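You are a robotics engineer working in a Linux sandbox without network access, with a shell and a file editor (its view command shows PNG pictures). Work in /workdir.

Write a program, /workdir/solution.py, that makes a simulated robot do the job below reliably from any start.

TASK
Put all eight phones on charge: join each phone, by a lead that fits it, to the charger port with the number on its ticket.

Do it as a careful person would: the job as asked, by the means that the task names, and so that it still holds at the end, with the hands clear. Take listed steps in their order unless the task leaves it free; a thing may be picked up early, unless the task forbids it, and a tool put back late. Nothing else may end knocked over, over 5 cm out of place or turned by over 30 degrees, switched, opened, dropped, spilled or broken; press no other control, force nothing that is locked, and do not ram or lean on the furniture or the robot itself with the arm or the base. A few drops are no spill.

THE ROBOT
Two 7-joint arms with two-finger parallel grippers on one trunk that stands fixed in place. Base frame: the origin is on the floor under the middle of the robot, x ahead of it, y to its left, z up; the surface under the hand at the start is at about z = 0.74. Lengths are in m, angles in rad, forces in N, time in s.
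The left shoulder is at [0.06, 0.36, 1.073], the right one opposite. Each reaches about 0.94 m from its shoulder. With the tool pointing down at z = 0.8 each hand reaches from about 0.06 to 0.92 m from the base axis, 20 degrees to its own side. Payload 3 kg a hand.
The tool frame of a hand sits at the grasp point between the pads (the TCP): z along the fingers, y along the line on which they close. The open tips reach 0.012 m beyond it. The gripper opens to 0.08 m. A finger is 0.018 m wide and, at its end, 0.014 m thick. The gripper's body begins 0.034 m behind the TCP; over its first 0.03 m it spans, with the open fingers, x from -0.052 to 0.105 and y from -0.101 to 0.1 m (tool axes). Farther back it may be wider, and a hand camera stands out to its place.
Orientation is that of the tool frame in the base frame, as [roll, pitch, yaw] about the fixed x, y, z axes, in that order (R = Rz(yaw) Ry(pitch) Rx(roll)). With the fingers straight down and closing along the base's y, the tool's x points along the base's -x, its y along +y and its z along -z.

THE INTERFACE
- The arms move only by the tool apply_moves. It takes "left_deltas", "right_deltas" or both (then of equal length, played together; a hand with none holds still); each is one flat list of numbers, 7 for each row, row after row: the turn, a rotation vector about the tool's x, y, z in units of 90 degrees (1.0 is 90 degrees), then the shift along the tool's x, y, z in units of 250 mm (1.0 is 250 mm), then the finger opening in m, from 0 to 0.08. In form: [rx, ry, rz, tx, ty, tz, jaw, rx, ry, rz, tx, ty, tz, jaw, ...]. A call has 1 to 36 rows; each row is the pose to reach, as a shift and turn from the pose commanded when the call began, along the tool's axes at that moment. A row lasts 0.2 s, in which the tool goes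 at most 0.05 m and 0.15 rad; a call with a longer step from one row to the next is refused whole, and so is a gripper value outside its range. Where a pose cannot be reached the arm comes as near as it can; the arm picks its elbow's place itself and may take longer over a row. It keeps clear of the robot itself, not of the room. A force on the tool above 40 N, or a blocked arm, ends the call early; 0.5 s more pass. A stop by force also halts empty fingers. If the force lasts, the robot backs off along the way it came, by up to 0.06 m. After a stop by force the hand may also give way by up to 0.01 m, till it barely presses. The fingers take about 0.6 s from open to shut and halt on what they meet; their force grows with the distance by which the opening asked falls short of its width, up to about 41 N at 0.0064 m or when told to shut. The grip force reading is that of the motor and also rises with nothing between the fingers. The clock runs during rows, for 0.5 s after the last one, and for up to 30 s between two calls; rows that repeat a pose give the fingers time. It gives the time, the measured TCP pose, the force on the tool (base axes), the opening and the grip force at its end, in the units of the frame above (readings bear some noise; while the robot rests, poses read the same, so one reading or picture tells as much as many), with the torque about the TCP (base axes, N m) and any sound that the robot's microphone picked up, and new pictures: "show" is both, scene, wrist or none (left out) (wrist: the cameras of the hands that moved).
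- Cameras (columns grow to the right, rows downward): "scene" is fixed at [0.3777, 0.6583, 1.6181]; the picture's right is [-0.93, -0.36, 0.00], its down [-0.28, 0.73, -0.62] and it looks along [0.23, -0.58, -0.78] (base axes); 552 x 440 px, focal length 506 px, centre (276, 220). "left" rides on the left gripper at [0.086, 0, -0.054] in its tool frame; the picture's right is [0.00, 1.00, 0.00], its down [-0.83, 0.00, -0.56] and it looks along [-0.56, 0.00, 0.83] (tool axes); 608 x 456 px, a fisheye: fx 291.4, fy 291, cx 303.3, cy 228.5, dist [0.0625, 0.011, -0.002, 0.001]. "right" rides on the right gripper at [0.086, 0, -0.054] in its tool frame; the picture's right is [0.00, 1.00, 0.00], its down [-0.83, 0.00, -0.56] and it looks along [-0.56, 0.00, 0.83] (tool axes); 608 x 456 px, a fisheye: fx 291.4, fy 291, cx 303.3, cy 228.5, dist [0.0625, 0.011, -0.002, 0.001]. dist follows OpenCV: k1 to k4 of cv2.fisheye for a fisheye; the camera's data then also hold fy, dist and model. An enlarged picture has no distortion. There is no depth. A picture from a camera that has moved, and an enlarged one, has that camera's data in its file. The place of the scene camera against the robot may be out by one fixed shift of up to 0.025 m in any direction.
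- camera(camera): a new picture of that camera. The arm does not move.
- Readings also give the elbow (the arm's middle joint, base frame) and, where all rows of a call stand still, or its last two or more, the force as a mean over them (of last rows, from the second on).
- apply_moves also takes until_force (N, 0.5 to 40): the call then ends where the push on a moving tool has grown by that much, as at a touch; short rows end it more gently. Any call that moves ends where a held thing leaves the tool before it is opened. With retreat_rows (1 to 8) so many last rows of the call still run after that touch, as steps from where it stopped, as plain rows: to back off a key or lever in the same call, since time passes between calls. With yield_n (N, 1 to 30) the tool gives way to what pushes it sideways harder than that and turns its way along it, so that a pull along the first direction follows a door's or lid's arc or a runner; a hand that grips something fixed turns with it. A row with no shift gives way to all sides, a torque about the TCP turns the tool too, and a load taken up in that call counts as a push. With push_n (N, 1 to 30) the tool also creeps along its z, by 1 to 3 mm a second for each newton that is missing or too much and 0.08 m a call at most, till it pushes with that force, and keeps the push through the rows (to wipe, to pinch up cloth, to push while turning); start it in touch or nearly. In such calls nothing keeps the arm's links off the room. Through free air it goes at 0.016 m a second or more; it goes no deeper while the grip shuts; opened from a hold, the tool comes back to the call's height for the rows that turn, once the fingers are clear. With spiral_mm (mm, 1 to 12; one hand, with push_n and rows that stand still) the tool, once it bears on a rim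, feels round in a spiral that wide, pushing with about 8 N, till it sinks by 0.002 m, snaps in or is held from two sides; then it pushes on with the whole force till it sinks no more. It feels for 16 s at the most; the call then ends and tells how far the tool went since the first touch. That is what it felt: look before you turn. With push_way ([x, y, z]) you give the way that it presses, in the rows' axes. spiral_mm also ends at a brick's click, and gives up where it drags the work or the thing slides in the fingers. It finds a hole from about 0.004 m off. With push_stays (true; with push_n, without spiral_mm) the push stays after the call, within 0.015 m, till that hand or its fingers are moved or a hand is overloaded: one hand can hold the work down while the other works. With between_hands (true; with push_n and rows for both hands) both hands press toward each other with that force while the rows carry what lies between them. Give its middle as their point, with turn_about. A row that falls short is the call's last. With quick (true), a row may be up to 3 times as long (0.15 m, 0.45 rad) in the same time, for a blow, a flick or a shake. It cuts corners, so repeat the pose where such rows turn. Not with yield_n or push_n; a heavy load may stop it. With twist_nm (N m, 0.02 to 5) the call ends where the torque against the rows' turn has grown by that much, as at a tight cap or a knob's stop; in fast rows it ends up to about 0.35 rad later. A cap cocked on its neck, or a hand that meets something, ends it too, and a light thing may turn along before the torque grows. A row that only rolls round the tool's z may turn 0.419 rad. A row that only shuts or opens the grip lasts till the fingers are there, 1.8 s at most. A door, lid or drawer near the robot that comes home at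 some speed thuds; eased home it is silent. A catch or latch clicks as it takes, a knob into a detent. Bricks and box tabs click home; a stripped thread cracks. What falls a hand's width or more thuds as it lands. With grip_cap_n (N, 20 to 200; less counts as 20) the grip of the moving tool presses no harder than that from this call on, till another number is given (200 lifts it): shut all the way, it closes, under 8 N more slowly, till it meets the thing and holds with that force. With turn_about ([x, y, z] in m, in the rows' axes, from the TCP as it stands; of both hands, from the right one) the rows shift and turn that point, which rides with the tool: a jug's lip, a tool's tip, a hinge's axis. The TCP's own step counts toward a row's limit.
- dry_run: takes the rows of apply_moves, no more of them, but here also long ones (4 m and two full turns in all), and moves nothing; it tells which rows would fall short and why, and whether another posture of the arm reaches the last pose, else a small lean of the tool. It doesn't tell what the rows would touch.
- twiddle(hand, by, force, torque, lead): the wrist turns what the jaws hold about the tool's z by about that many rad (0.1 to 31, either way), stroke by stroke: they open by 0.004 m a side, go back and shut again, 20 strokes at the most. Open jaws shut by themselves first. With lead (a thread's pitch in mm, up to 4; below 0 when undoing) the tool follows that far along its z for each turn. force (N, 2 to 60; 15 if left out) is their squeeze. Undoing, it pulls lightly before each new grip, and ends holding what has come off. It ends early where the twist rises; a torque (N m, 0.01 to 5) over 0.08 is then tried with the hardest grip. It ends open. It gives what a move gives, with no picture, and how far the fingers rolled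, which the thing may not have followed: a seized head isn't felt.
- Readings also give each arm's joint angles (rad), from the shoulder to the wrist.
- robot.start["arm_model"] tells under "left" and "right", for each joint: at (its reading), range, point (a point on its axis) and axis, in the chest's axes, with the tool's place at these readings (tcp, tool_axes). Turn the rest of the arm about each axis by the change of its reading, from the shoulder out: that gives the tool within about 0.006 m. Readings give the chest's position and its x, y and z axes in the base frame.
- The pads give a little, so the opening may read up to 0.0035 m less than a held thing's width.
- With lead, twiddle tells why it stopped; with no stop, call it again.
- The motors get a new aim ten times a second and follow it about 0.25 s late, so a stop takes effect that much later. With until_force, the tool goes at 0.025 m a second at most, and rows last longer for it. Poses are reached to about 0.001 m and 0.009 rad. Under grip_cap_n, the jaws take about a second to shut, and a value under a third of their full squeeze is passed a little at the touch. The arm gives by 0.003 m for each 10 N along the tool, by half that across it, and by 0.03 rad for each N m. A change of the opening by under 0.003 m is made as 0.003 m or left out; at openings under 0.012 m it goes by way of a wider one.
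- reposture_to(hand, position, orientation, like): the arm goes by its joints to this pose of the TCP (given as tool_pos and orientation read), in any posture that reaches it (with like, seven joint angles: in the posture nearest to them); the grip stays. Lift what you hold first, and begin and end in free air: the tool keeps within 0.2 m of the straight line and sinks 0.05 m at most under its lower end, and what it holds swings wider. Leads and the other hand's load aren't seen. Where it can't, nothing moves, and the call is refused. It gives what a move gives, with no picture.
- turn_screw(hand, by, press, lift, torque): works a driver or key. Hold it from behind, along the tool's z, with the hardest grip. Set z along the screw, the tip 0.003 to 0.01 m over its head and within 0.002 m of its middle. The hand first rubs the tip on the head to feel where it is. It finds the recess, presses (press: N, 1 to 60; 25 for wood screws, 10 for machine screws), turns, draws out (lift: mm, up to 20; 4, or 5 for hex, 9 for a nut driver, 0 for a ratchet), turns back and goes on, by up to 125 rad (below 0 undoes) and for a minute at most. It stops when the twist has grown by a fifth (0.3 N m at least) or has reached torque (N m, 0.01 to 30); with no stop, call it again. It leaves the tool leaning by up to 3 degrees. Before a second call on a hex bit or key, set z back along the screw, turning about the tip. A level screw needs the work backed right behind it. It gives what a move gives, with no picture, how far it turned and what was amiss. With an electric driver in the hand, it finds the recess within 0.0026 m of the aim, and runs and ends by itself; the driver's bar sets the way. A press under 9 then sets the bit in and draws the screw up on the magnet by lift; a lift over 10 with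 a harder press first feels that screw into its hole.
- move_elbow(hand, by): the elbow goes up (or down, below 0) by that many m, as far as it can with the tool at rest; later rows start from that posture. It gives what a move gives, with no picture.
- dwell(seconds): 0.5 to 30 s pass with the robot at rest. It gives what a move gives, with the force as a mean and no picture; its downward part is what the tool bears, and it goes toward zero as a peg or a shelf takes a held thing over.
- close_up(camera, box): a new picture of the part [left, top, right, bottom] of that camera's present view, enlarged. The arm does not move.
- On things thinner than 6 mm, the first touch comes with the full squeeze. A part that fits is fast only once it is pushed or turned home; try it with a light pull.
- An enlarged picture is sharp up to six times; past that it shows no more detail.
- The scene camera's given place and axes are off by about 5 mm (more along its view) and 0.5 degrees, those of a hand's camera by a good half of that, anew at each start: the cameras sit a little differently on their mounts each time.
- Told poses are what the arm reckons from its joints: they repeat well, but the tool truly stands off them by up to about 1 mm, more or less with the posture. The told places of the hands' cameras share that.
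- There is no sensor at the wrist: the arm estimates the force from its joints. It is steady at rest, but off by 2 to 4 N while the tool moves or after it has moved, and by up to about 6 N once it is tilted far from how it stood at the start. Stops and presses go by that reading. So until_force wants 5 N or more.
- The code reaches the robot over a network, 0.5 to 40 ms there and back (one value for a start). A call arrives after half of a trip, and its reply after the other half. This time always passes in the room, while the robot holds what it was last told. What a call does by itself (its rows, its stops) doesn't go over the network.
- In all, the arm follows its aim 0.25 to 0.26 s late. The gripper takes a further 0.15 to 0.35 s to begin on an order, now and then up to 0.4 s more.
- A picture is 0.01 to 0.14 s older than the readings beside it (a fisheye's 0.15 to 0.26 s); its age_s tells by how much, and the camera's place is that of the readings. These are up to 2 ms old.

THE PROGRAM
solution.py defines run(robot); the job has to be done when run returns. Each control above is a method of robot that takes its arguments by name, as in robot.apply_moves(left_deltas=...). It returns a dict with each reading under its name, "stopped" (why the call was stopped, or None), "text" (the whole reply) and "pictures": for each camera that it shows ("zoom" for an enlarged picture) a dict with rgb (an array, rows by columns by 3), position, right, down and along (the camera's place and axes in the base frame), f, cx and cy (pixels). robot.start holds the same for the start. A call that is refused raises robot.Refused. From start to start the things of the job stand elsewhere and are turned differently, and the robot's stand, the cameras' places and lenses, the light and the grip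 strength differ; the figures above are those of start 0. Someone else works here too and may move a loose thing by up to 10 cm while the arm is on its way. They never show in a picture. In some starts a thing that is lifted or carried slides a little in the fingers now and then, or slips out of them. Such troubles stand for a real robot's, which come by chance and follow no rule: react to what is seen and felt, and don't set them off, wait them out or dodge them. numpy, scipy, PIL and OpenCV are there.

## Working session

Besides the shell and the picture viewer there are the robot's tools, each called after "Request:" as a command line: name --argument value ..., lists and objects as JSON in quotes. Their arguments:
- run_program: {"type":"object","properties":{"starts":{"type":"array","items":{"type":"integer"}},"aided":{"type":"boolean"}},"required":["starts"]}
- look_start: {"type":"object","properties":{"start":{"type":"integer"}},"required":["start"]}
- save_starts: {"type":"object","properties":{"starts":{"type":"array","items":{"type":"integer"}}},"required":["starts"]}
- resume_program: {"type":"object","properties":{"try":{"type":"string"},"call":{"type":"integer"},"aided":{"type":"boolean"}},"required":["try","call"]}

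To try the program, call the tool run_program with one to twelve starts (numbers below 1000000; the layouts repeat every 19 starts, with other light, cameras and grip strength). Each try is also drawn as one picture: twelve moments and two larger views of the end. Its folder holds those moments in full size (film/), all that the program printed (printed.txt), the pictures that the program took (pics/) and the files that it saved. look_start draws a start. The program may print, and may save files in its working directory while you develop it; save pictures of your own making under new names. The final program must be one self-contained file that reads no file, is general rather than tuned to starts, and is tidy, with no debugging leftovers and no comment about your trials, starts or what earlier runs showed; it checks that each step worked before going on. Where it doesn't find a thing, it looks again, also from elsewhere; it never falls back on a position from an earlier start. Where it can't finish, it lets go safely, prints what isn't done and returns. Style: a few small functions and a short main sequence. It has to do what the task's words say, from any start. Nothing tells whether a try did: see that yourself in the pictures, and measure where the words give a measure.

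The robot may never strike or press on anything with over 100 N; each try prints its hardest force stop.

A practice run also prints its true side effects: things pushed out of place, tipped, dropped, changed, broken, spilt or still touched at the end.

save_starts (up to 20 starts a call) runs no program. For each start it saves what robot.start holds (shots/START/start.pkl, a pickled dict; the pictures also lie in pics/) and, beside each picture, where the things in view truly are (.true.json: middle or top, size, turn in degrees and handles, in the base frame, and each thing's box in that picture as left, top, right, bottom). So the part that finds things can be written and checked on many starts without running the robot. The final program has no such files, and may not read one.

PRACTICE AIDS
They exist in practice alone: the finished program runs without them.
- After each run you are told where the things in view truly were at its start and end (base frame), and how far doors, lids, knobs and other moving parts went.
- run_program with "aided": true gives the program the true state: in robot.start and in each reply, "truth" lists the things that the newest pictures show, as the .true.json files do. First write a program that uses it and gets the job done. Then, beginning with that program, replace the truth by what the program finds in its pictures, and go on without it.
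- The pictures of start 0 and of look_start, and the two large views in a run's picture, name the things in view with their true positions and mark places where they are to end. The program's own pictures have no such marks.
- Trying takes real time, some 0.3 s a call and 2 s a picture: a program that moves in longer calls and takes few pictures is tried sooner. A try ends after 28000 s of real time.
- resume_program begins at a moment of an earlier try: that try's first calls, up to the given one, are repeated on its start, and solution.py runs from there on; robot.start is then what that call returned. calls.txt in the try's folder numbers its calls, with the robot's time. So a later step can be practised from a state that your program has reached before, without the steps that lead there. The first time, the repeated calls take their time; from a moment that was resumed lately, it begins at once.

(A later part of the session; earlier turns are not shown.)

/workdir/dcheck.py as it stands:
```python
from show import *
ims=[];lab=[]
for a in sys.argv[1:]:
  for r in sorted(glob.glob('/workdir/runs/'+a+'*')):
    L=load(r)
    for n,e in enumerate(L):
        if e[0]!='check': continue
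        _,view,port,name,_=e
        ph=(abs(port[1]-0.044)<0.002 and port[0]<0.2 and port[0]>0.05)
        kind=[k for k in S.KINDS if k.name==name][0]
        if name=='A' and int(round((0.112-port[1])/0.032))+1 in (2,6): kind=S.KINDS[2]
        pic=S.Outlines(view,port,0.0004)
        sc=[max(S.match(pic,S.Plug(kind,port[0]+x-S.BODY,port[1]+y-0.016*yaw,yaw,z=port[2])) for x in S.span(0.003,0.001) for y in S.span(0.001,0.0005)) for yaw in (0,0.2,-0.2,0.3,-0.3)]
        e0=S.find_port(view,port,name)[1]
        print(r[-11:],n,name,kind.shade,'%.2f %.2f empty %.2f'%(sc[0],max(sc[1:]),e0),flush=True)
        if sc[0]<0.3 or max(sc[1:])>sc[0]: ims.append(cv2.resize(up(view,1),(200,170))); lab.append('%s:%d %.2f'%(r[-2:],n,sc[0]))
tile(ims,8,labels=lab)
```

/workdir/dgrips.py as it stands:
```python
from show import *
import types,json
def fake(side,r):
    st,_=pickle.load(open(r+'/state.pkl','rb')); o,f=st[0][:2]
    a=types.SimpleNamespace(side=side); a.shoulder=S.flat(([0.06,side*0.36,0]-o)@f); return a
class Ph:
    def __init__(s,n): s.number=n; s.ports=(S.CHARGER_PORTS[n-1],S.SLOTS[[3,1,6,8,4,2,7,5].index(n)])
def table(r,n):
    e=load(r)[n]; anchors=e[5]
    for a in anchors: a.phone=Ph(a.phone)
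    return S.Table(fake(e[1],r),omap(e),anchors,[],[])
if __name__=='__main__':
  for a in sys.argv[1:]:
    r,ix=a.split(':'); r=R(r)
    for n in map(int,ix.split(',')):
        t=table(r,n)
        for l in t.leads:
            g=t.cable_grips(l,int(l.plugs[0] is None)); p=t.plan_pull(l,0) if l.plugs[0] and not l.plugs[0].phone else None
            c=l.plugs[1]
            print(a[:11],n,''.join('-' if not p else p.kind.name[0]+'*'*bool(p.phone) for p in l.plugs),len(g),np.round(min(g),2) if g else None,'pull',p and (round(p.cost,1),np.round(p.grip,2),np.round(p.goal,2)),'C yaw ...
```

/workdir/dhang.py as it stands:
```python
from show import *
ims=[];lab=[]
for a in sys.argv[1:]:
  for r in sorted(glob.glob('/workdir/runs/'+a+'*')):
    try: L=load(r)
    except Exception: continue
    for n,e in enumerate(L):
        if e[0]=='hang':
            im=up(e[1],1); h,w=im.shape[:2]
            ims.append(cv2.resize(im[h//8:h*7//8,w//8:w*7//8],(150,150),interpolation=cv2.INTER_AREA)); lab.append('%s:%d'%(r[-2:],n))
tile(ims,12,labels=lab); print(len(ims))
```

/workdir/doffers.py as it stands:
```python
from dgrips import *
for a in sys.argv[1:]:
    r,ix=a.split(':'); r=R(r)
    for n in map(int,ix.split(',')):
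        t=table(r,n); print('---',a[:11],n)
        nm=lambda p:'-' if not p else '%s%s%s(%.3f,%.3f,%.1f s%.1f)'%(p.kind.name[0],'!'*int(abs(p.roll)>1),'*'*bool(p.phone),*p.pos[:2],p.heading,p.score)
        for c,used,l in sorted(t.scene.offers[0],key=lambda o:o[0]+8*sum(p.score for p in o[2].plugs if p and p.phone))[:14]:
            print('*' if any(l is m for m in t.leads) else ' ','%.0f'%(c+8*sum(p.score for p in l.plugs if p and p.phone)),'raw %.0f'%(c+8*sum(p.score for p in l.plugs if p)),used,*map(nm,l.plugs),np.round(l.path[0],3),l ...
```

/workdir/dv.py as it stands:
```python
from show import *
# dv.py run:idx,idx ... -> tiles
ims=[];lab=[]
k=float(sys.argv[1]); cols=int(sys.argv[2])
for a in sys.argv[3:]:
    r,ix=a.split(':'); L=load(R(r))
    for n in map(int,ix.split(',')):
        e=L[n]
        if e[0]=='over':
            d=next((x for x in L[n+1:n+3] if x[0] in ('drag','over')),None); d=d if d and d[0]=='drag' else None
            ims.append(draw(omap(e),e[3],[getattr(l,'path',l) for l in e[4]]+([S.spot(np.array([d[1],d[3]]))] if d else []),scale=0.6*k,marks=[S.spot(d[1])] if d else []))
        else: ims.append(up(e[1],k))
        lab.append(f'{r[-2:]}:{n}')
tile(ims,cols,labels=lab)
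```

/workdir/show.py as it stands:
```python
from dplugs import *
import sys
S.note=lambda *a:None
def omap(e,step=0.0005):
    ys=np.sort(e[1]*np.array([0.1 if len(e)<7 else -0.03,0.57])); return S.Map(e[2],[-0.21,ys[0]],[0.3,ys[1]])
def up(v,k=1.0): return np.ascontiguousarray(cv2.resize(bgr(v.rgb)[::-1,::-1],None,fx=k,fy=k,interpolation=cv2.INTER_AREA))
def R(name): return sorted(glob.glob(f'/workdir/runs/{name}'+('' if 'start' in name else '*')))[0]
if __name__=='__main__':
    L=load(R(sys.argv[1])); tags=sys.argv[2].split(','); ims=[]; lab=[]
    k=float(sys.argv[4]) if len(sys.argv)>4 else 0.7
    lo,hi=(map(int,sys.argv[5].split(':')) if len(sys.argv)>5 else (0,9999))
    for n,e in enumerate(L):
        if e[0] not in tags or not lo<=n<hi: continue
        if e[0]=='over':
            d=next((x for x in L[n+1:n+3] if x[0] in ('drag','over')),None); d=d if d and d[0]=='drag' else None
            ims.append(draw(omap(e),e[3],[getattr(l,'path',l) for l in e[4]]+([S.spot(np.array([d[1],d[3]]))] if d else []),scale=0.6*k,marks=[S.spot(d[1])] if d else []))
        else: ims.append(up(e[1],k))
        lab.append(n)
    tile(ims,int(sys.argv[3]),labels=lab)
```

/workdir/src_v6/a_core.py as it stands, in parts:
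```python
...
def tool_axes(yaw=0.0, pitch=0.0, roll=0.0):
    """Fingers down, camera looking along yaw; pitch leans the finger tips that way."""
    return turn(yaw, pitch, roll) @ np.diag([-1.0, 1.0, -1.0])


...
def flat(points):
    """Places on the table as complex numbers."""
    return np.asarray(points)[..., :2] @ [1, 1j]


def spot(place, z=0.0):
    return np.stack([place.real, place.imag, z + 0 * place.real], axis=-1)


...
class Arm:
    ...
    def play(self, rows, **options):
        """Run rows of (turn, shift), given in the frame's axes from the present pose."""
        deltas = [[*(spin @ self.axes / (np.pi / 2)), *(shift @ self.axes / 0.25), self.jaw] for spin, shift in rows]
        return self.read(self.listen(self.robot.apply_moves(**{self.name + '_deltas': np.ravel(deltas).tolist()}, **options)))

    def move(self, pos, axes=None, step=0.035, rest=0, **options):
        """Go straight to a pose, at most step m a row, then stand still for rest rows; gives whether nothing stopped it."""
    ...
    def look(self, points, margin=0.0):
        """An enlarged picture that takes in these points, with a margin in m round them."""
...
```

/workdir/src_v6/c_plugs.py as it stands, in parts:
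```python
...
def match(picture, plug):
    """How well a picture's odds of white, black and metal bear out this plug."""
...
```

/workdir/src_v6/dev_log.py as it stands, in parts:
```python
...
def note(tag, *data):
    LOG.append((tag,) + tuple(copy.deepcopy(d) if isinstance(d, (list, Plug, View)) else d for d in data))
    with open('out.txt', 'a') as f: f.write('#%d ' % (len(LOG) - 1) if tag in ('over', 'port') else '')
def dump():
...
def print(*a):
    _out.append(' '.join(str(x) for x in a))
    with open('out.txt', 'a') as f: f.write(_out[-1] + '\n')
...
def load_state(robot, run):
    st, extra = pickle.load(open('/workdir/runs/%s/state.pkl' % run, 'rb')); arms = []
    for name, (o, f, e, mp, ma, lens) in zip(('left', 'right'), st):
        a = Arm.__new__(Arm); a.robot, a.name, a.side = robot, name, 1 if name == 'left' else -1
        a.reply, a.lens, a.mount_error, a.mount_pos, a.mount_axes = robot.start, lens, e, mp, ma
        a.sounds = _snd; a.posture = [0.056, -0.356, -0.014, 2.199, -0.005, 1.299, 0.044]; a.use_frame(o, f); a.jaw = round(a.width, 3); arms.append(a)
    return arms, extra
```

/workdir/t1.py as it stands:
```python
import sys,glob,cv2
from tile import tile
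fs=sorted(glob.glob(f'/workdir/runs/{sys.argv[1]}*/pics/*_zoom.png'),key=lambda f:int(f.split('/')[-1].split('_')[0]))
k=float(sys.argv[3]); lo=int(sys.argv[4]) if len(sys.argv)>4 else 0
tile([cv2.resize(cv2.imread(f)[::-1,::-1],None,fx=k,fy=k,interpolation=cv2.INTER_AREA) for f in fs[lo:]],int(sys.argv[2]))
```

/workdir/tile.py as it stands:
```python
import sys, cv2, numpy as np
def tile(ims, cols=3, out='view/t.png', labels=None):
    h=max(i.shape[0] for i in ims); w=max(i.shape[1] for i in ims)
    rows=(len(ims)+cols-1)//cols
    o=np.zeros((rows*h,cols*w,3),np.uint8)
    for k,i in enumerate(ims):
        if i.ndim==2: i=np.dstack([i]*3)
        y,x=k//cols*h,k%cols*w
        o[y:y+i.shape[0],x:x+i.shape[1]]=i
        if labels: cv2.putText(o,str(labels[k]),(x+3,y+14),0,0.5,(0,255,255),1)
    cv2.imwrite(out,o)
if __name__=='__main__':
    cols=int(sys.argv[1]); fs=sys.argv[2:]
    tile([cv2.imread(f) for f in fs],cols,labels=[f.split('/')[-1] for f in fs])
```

View /workdir/view/t.png

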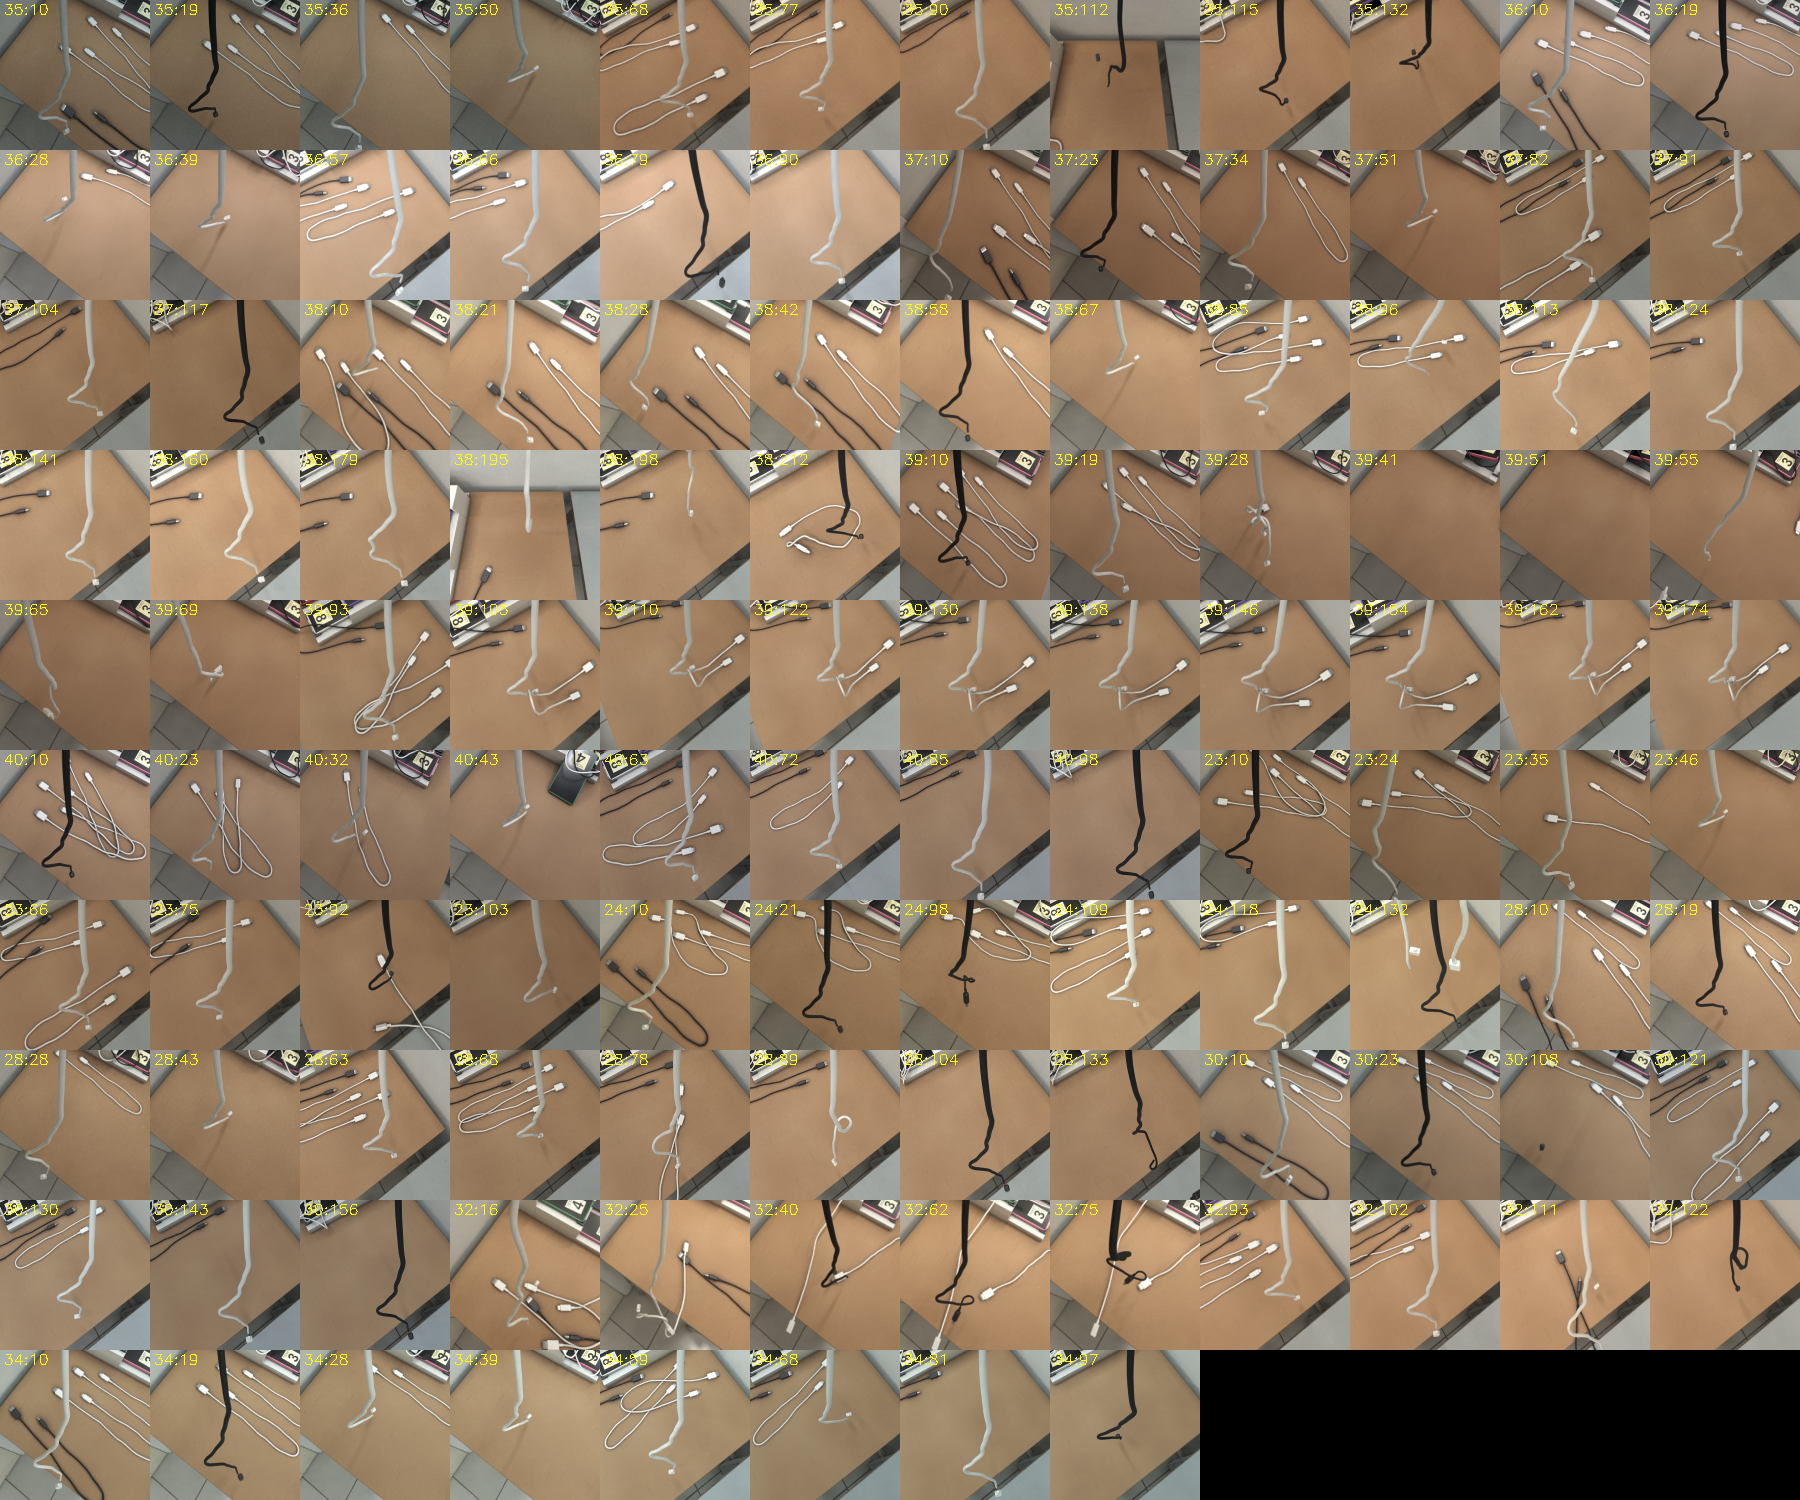

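```bash
cd /workdir && python lg.py 030_start24 030_start32 | cut -c1-150 | grep -E '^(####|#1[23][0-9]|#1[0-9] |#2[0-9] |#3[0-9] )'; python dv.py 0.8 3 044_start39:105,122 030_start24:132 030_start32:16,25 044_start39:28
```

```text
##### 030_start24
#13 t118 AC,AC,A*C,Ar GRIP(0.10,0.37,1.62) C w11.2 #15 L-2.2 IN41
#17 t155 AC,AC,Ar PULL(0.27,0.45,-0.09) c1 0.23,0.45>0.16,0.34 cw2.2
#19 t183 AC,AC,Ar GRIP(0.22,0.35,0.21) A s0.51 w15.2 h0.12+0.4 #22 IN20
#24 t338 AC,AC,A*r GRIP(0.10,0.39,1.93) r sk-0.1 r-0.54 s0.35 w8.7 #26 L-2.6 H hw8.4 rw8.7 #29 L-3.2 H hw8.4 rw8.7 #32 L-3.2 | the round plug for tick
#33 t564 AC,AC,A*r GRIP(0.08,0.37,0.51) r r0.08 s0.35 w8.7 #35 L-0.6 NOTrue:1. NOFalse:5.9 #37 L1.0 NOFalse:13.2 NOFalse:13.2 H hw9.3 rw8.7 #41 L-6.4 
#121 t1690 AC,A*C,Ar GRIP(0.11,-0.36,-1.2) C w11.2 #123 L-0.8 IN71
#125 t1732 AC,Ar START(0.24,-0.25,-0.34) | fetch back [False, False] | a cable offers no place to grip it
#126 t1742 AC,Ar START(0.24,-0.25,-0.34) | fetch back [False, False] | a cable offers no place to grip it
#127 t1752 AC,Ar START(0.24,-0.25,-0.34) | fetch back [False, False] | a cable offers no place to grip it
#128 t1762 AC,Ar PULL(0.08,-0.22,-0.34) c3 -0.03,-0.18>-0.06,-0.34 cw1.9
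#130 t1790 AC,Ar GRIP(0.03,-0.27,0.74) A r0.07 s0.44 dn2.7 w14.9 h0.12-0.4 #133 IN60
#135 t1835 AC,A*r GRIP(0.10,-0.41,-1.59) r low-1.5 s0.41 w8.7 #137 L-1.4 H hw8.7 rw8.7 #140 L-1.0 IN61
##### 030_start32
#10 t104 AC,AC,AC,A!C!,Ar PULL(0.20,0.32,-1.14) c22 0.10,0.43>-0.02,0.32 cw2.4
#12 t134 AC,AC,AC,Ar PULL(0.14,0.32,-0.14) c12 0.09,0.33>-0.06,0.44 cw1.9
#14 t163 AC,AC,AC,Ar GRIP(-0.01,0.43,-0.18) A w15.1 h0.18+0.35 #17 IN40
#19 t293 AC,AC,A*C,Ar GRIP(0.12,0.30,1.14) C w11.1 #21 L-2.0 IN41
#23 t380 AC,AC,Ar GRIP(0.20,0.38,0.0) A w15.1 h0.13+0.44 #26 IN10
#28 t427 A*C,Ar PULL(0.12,0.34,-1.22) c3 0.08,0.42>0.00,0.34 cw1.6
#30 t453 A*C!,Ar PULL(0.00,0.37,-1.59) c2 0.00,0.41>0.10,0.44 cw1.6
#32 t540 A*C!,Ar GRIP(0.07,0.40,-2.19) C r1.56 w6.1 H hw6.1 rw11.1 #36 L0.8 IN11
#38 t651 A-,Ar GRIP(0.11,0.38,-0.22) A s0.49 w15.1 h0.11+0.4 #41 IN20
#120 t1558 Ar GRIP(0.09,-0.33,1.49) A s0.53 w15.1 h0.12-0.4 #123 IN60
#125 t1604 A*r GRIP(0.09,-0.38,-1.57) r s0.39 w8.5 #127 L0.6 IN61 | Not on charge: tickets [2, 3]
```

View /workdir/view/t.png

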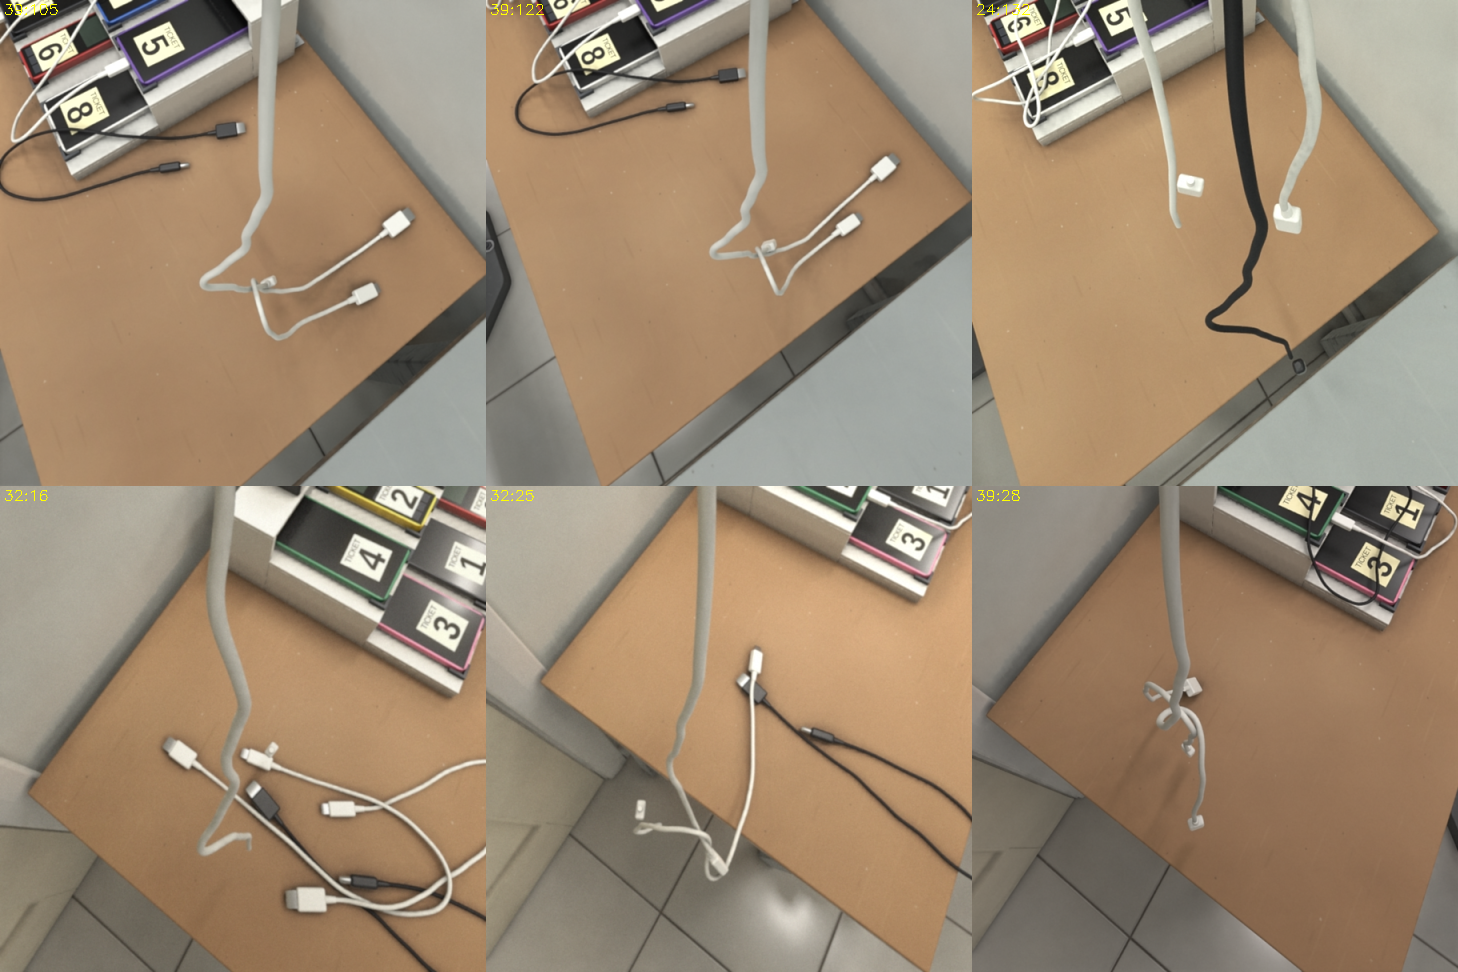

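```bash
cd /workdir
cat src/x_setup.py; cat src/x_exp27.py; cat callof.py; python callof.py 044_start39 28; python callof.py 044_start39 105; python callof.py 030_start32 25; cat mk.sh
```

```text
def setup(robot, run, side, done):
    arms, numbers = load_state(robot, run); arm = arms[side < 0]
    slots = [4, 5, 0, 1] if arm.side > 0 else [7, 6, 3, 2]
    phones = [Phone(numbers[s], 'round' if numbers[s] in (2, 6) else 'C', SLOTS[s] + UP * (0.0077 if numbers[s] in (2, 6) else 0.0053)) for s in slots]
    for ph in phones:
        for e in range(done.get(ph.number, 0)): ph.seated[e] = True
    return arms, arm, phones

def run(robot):
    arms, numbers = load_state(robot, '044_start40'); arm, helper = arms; arm.jaw = 0
    try:
        helper.go(np.array([0.17, -0.12, 0.33]), tool_axes(1.57, 0.2))
        helper.move(np.array([0.19, 0.02, 0.24]), tool_axes(1.9, 0.6), rest=2)
        start = arm.pos.copy()
        rng = np.random.default_rng(1)
        for n in range(8):
            goal = start + [-0.008 - 0.018 * (n % 2 == 0), rng.uniform(-0.004, 0.004), rng.uniform(0, 0.004)]
            a = arm.pos.copy()
            for s in (1, 2, 3):
                arm.move(a + (goal - a) * s / 3, until_force=24, step=0.001)
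                v = helper.look([0.1, 0.132, 0.08], 0.05); note('g', v)
            print(n, round(arm.reply['time'], 1), (1e3 * (arm.pos - start)).round(1), arm.force.round(1), arm.sounds)
            if arm.heard('thud'): break
    except Failed as f: print(f)
    finally: dump()
from show import *
# callof.py run idx -> the call number of that logged picture
r=R(sys.argv[1]); L=load(r); calls=[l.split() for l in open(r+'/calls.txt') if 'close_up' in l]
for n in map(int,sys.argv[2:]):
    e=L[n]; v=e[2][0] if e[0]=='over' else e[1]
    print(n,e[0],calls[v.index][:2], e[3:] if e[0]=='port' else '')
28 hang ['184', '268.0'] 
105 hang ['627', '943.0'] 
25 hang ['176', '404.7'] 
cd /workdir; cat src/[a-h]_*.py src/dev_log.py src/dev_main.py $1 > solution.py; python -c "import solution"
```

```bash
cd /workdir && cat > src/x_exp28.py <<'E'

def side_look(arm, helper):
    note('g', helper.look([spot(flat(arm.pos), 0), arm.pos], 0.1))
def top_look(arm):
    note('g', arm.look([spot(flat(arm.pos)), spot(flat(arm.pos), 0.25)], 0.15))
def shake(arm, way, n=4, hold=1):
    rows = [(np.zeros(3), np.array(way) * s) for _ in range(n) for s in [1] * hold + [0] * hold] + [(np.zeros(3), np.zeros(3))] * 6
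    arm.play(rows, quick=True)
def run(robot):
    arms, numbers = load_state(robot, RUN); arm, helper = arms[::SIDE]; arm.jaw = 0
    try:
        helper.move(np.array([0.08, -0.1 * arm.side, 0.3]), tool_axes(1.4 * arm.side, 0.9), rest=2)
        side_look(arm, helper); top_look(arm)
        for way, hold in WAYS:
            shake(arm, way, hold=hold)
            print(way, arm.pos, arm.width, arm.reply['time'], arm.sounds)
            side_look(arm, helper); top_look(arm)
    except Failed as f: print(f)
    finally: dump()
RUN, SIDE = '044_start39', 1
WAYS = [([0, 0, 0.05], 1), ([0, 0, 0.1], 1), ([0.06, 0, 0], 1), ([0, 0, 0.14], 2)]
E
sh mk.sh src/x_exp28.py
```

```text
(no output)
```

Request:
resume_program --try "044_start39" --call 184

```text
start 39: the program ran to its end; ended at 294 s after 15 calls; force stops 0; side effects: cs lead3 a is still touched; picture: runs/051_start39/film.png
truly, at the start (base frame, m): short white lead middle [0.6, 0.298, 0.743]; white usb a plug middle [0.76, 0.283, 0.744], turned -98.0 degrees; white usb c plug middle [0.689, 0.3, 0.745], turned -85.0 degrees; short white lead middle [0.55, -0.315, 0.742]; white usb a plug middle [0.709, -0.299, 0.744], turned -89.0 degrees; white usb c plug middle [0.643, -0.332, 0.743], turned -89.0 degrees; short black lead middle [0.496, 0.385, 0.741]; black usb a plug middle [0.648, 0.421, 0.744], turned -82.0 degrees; black round plug middle [0.595, 0.384, 0.745], turned -84.0 degrees; short white lead middle [0.67, -0.429, 0.742]; white usb a plug middle [0.832, -0.43, 0.744], turned -92.0 degrees; white usb c plug middle [0.756, -0.462, 0.743], turned -89.0 degrees; short white lead middle [0.632, 0.373, 0.742]; white usb a plug middle [0.792, 0.369, 0.744], turned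 -96.0 degrees; white usb c plug middle [0.722, 0.344, 0.743], turned -96.0 degrees; short black lead middle [0.588, -0.198, 0.754]
truly, at the end (base frame, m): short white lead middle [0.67, 0.412, 1.135]; white usb a plug middle [0.696, 0.37, 1.326], turned -147.0 degrees; white usb c plug middle [0.661, 0.419, 0.909], turned -94.0 degrees; short white lead middle [0.55, -0.315, 0.742]; white usb a plug middle [0.709, -0.299, 0.744], turned -89.0 degrees; white usb c plug middle [0.643, -0.332, 0.743], turned -89.0 degrees; short black lead middle [0.654, 0.103, 0.812]; black usb a plug middle [0.785, 0.055, 0.875], turned -90.0 degrees; black round plug middle [0.664, 0.019, 0.822], turned -175.0 degrees; short white lead middle [0.67, -0.429, 0.742]; white usb a plug middle [0.832, -0.43, 0.744], turned -92.0 degrees; white usb c plug middle [0.756, -0.462, 0.743], turned -89.0 degrees; short white lead middle [0.622, 0.026, 0.805]; white usb a plug middle [0.785, -0.009, 0.876], turned -90.0 degrees; white usb c plug middle [0.662, 0.107, 0.819], turned 90.0 degrees; short black lead middle [0.588, -0.198, 0.754]
```

```bash
cd /workdir && cat runs/051_start39/out.txt; python t1.py 051 5 0.6
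```

```text
[0, 0, 0.05] [0.1193 0.3997 0.4996] 0.0151 275.0 []
[0, 0, 0.1] [0.1193 0.3996 0.5   ] 0.0151 286.6 []
[0.06, 0, 0] [0.1201 0.3999 0.4997] 0.0151 291.9 []
[0, 0, 0.14] [0.1187 0.4001 0.5975] 0.0151 294.4 []
```

View /workdir/view/t.png

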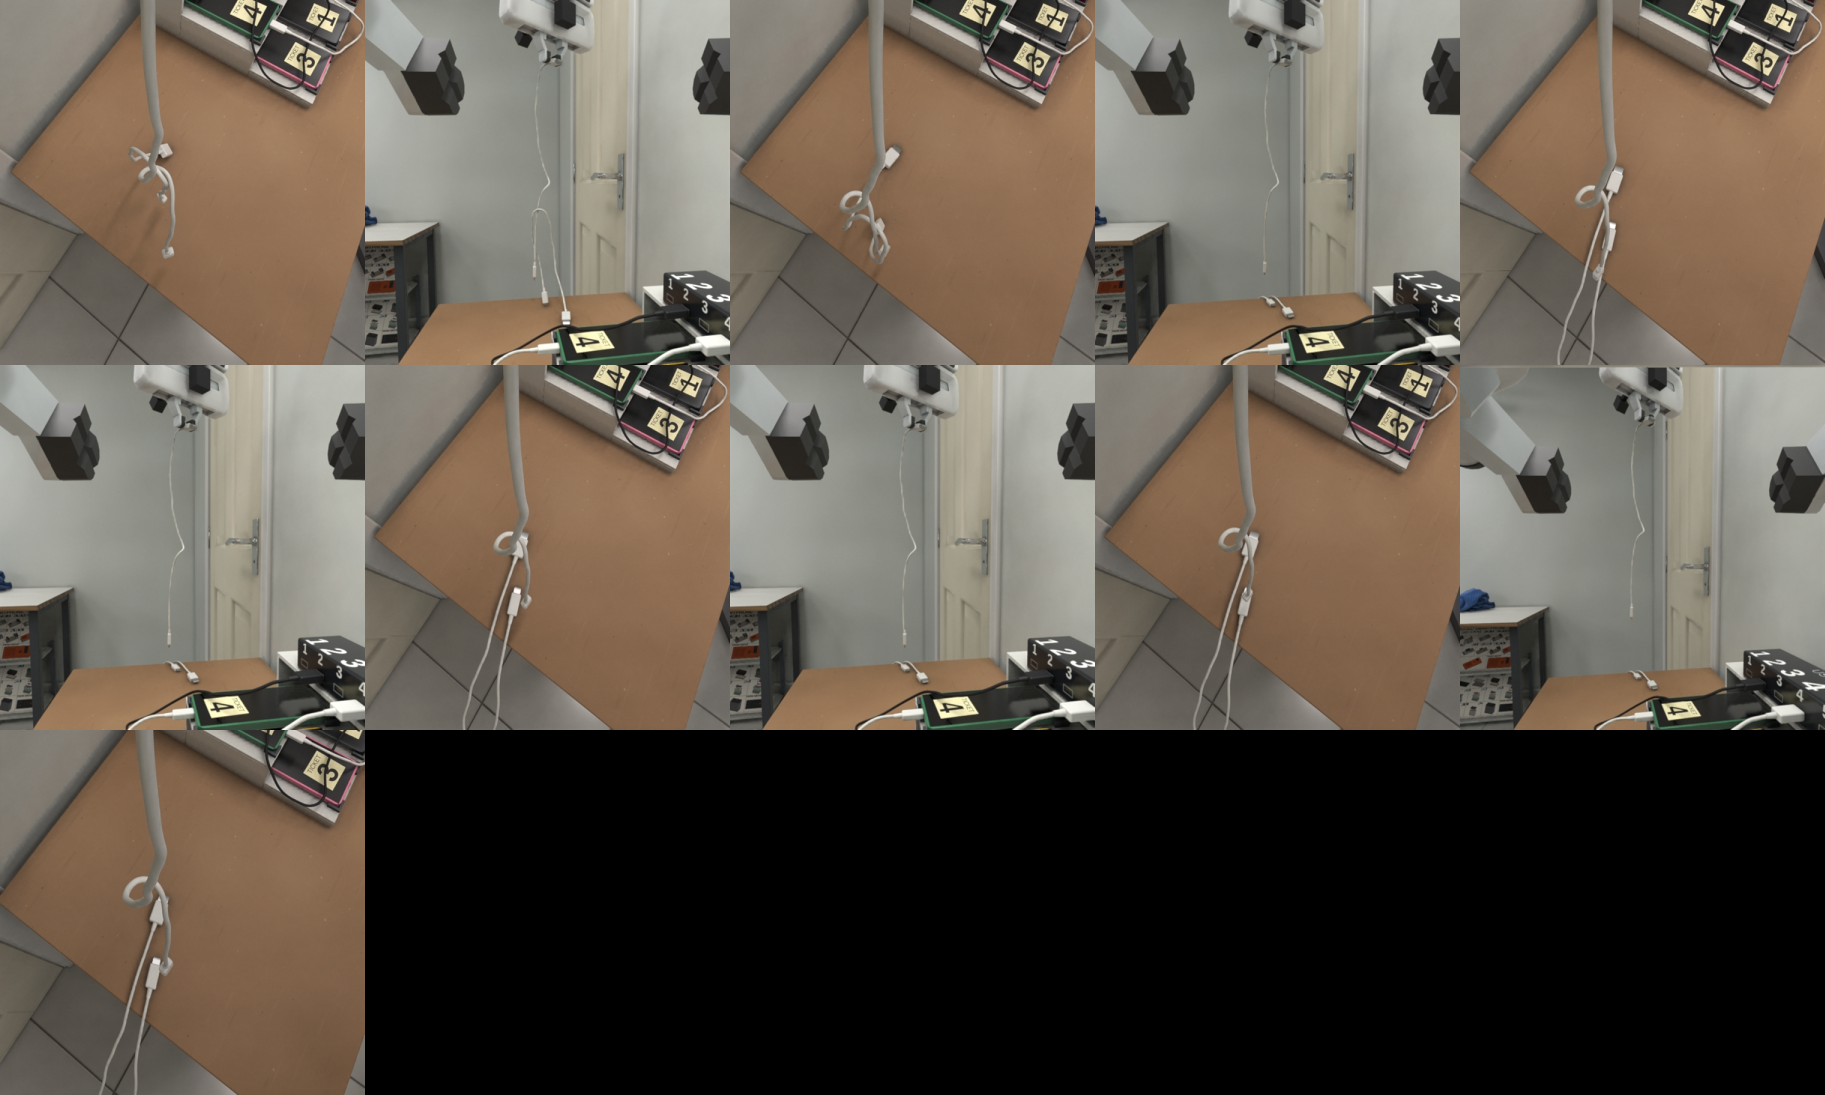

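```bash
cd /workdir && cat > draw_costs.py <<'E'
from dgrips import *
for a in sys.argv[1:]:
  for r in sorted(glob.glob('/workdir/runs/'+a+'*')):
    for l in open(r+'/out.txt'):
        import re
        m=re.match(r'(#\d+) leads (\d+) (\[.*\]) (\d+)',l)
        if m:
            bad=[(k,c) for k,c in eval(m[3]) if '*' not in k and '-' not in k and c>17]
            if bad: print(r[-11:],m[1],m[3])
E
python draw_costs.py 044 | cut -c1-130 | head -50
sed -i "s/^RUN, SIDE = .*/RUN, SIDE = '030_start32', 1/; s/^WAYS = .*/WAYS = [([0, 0, 0.05], 1), ([0, 0, 0.05], 1), ([0, 0, 0.1], 1), ([0.06, 0, 0], 1)]/" src/x_exp28.py; sed -i "s/        helper.move(np.array(\[0.08/        arm.move(np.array([0.12, 0.33 * arm.side, 0.5]), step=0.02)\n&/" src/x_exp28.py; sh mk.sh src/x_exp28.py; ls runs/030_start32/state.pkl
```

```text
044_start37 #8 [('AC', 9), ('AC', 4), ('AC', 8), ('Ar', 19)]
044_start38 #83 [('AC', 7), ('AC', 5), ('AC', 5), ('Ar', 20)]
044_start38 #94 [('AC', -1), ('AC', 9), ('Ar', 20)]
044_start38 #139 [('AC', 6), ('Ar', 22)]
044_start38 #156 [('A-', 40), ('Ar', 27)]
044_start38 #175 [('AC', 6), ('Ar', 19)]
044_start38 #194 [('AC', 5), ('Ar', 18)]
044_start38 #206 [('AC', 24), ('Ar', 12)]
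044_start39 #49 [('AC', 19)]
044_start39 #53 [('AC', 20)]
044_start39 #108 [('AC', 7), ('A!C!', 18), ('A*-', 20), ('Ar', 8)]
044_start39 #116 [('AC', 0), ('A*C', 26), ('A!C!', 19), ('Ar', 7)]
044_start39 #128 [('AC', 0), ('A*C', 26), ('A!C!', 18), ('Ar', 7)]
044_start39 #144 [('AC', -1), ('A!C!', 18), ('A*-', 20), ('Ar', 9)]
044_start39 #168 [('AC', 8), ('A!C', 18), ('A*C!', 26), ('Ar', 6)]
044_start39 #180 [('AC', 8), ('A!C', 19), ('A*C!', 27), ('Ar', 6)]
044_start40 #41 [('AC', -3), ('Ar', 38), ('Ar', 39), ('Ar', 43), ('A-', 31), ('A-', 33), ('A-', 32), ('A-', 30)]
044_start40 #46 [('A*C', 26), ('Ar', 30), ('A-', 31), ('A-', 31), ('Ar', 32), ('A-', 33), ('A-', 32), ('A-', 28), ('A-', 29), ('A-
runs/030_start32/state.pkl
```

Request:
resume_program --try "030_start32" --call 176

```text
start 32: the program ran to its end; ended at 419 s after 16 calls; force stops 0; side effects: cs lead3 a is still touched; picture: runs/052_start32/film.png
truly, at the start (base frame, m): short white lead middle [0.669, 0.354, 0.745]; white usb a plug middle [0.825, 0.338, 0.744], turned -99.0 degrees; white usb c plug middle [0.754, 0.316, 0.743], turned -99.0 degrees; short white lead middle [0.577, -0.3, 0.743]; white usb a plug middle [0.73, -0.32, 0.744], turned -99.0 degrees; white usb c plug middle [0.672, -0.327, 0.743], turned -101.0 degrees; short black lead middle [0.541, 0.35, 0.742]; black usb a plug middle [0.699, 0.367, 0.744], turned -89.0 degrees; black round plug middle [0.635, 0.334, 0.745], turned -89.0 degrees; short white lead middle [0.606, -0.359, 0.742]; white usb a plug middle [0.765, -0.355, 0.744], turned -93.0 degrees; white usb c plug middle [0.697, -0.383, 0.743], turned -93.0 degrees; short white lead middle [0.606, 0.343, 0.745]; white usb a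 plug middle [0.763, 0.363, 0.744], turned -91.0 degrees; white usb c plug middle [0.696, 0.333, 0.743], turned -91.0 degrees; short black lead middle [0.602, -0.259, 0.743]
truly, at the end (base frame, m): short white lead middle [0.674, 0.358, 1.118]; white usb a plug middle [0.698, 0.299, 1.323], turned -147.0 degrees; white usb c plug middle [0.653, 0.374, 0.884], turned 4.0 degrees; short white lead middle [0.577, -0.3, 0.743]; white usb a plug middle [0.73, -0.32, 0.744], turned -99.0 degrees; white usb c plug middle [0.672, -0.327, 0.743], turned -101.0 degrees; short black lead middle [0.519, 0.358, 0.742]; black usb a plug middle [0.682, 0.35, 0.744], turned -101.0 degrees; black round plug middle [0.604, 0.35, 0.745], turned -76.0 degrees; short white lead middle [0.606, -0.359, 0.742]; white usb a plug middle [0.765, -0.355, 0.744], turned -93.0 degrees; white usb c plug middle [0.697, -0.383, 0.743], turned -93.0 degrees; short white lead middle [0.675, 0.378, 0.845]; white usb a plug middle [0.67, 0.463, 0.756], turned 18.0 degrees; white usb c plug middle [0.721, 0.239, 0.755], turned 95.0 degrees; short black lead middle [0.602, -0.259, 0.743]
```

```bash
cd /workdir && cat runs/052_start32/out.txt; python t1.py 052 5 0.7
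```

```text
[0, 0, 0.05] [0.1208 0.3292 0.4992] 0.0151 413.4 []
[0, 0, 0.05] [0.1205 0.3294 0.499 ] 0.0151 416.8 []
[0, 0, 0.1] [0.1203 0.3292 0.5917] 0.0151 418.5 []
[0.06, 0, 0] [0.1209 0.3294 0.5921] 0.0151 419.3 []
```

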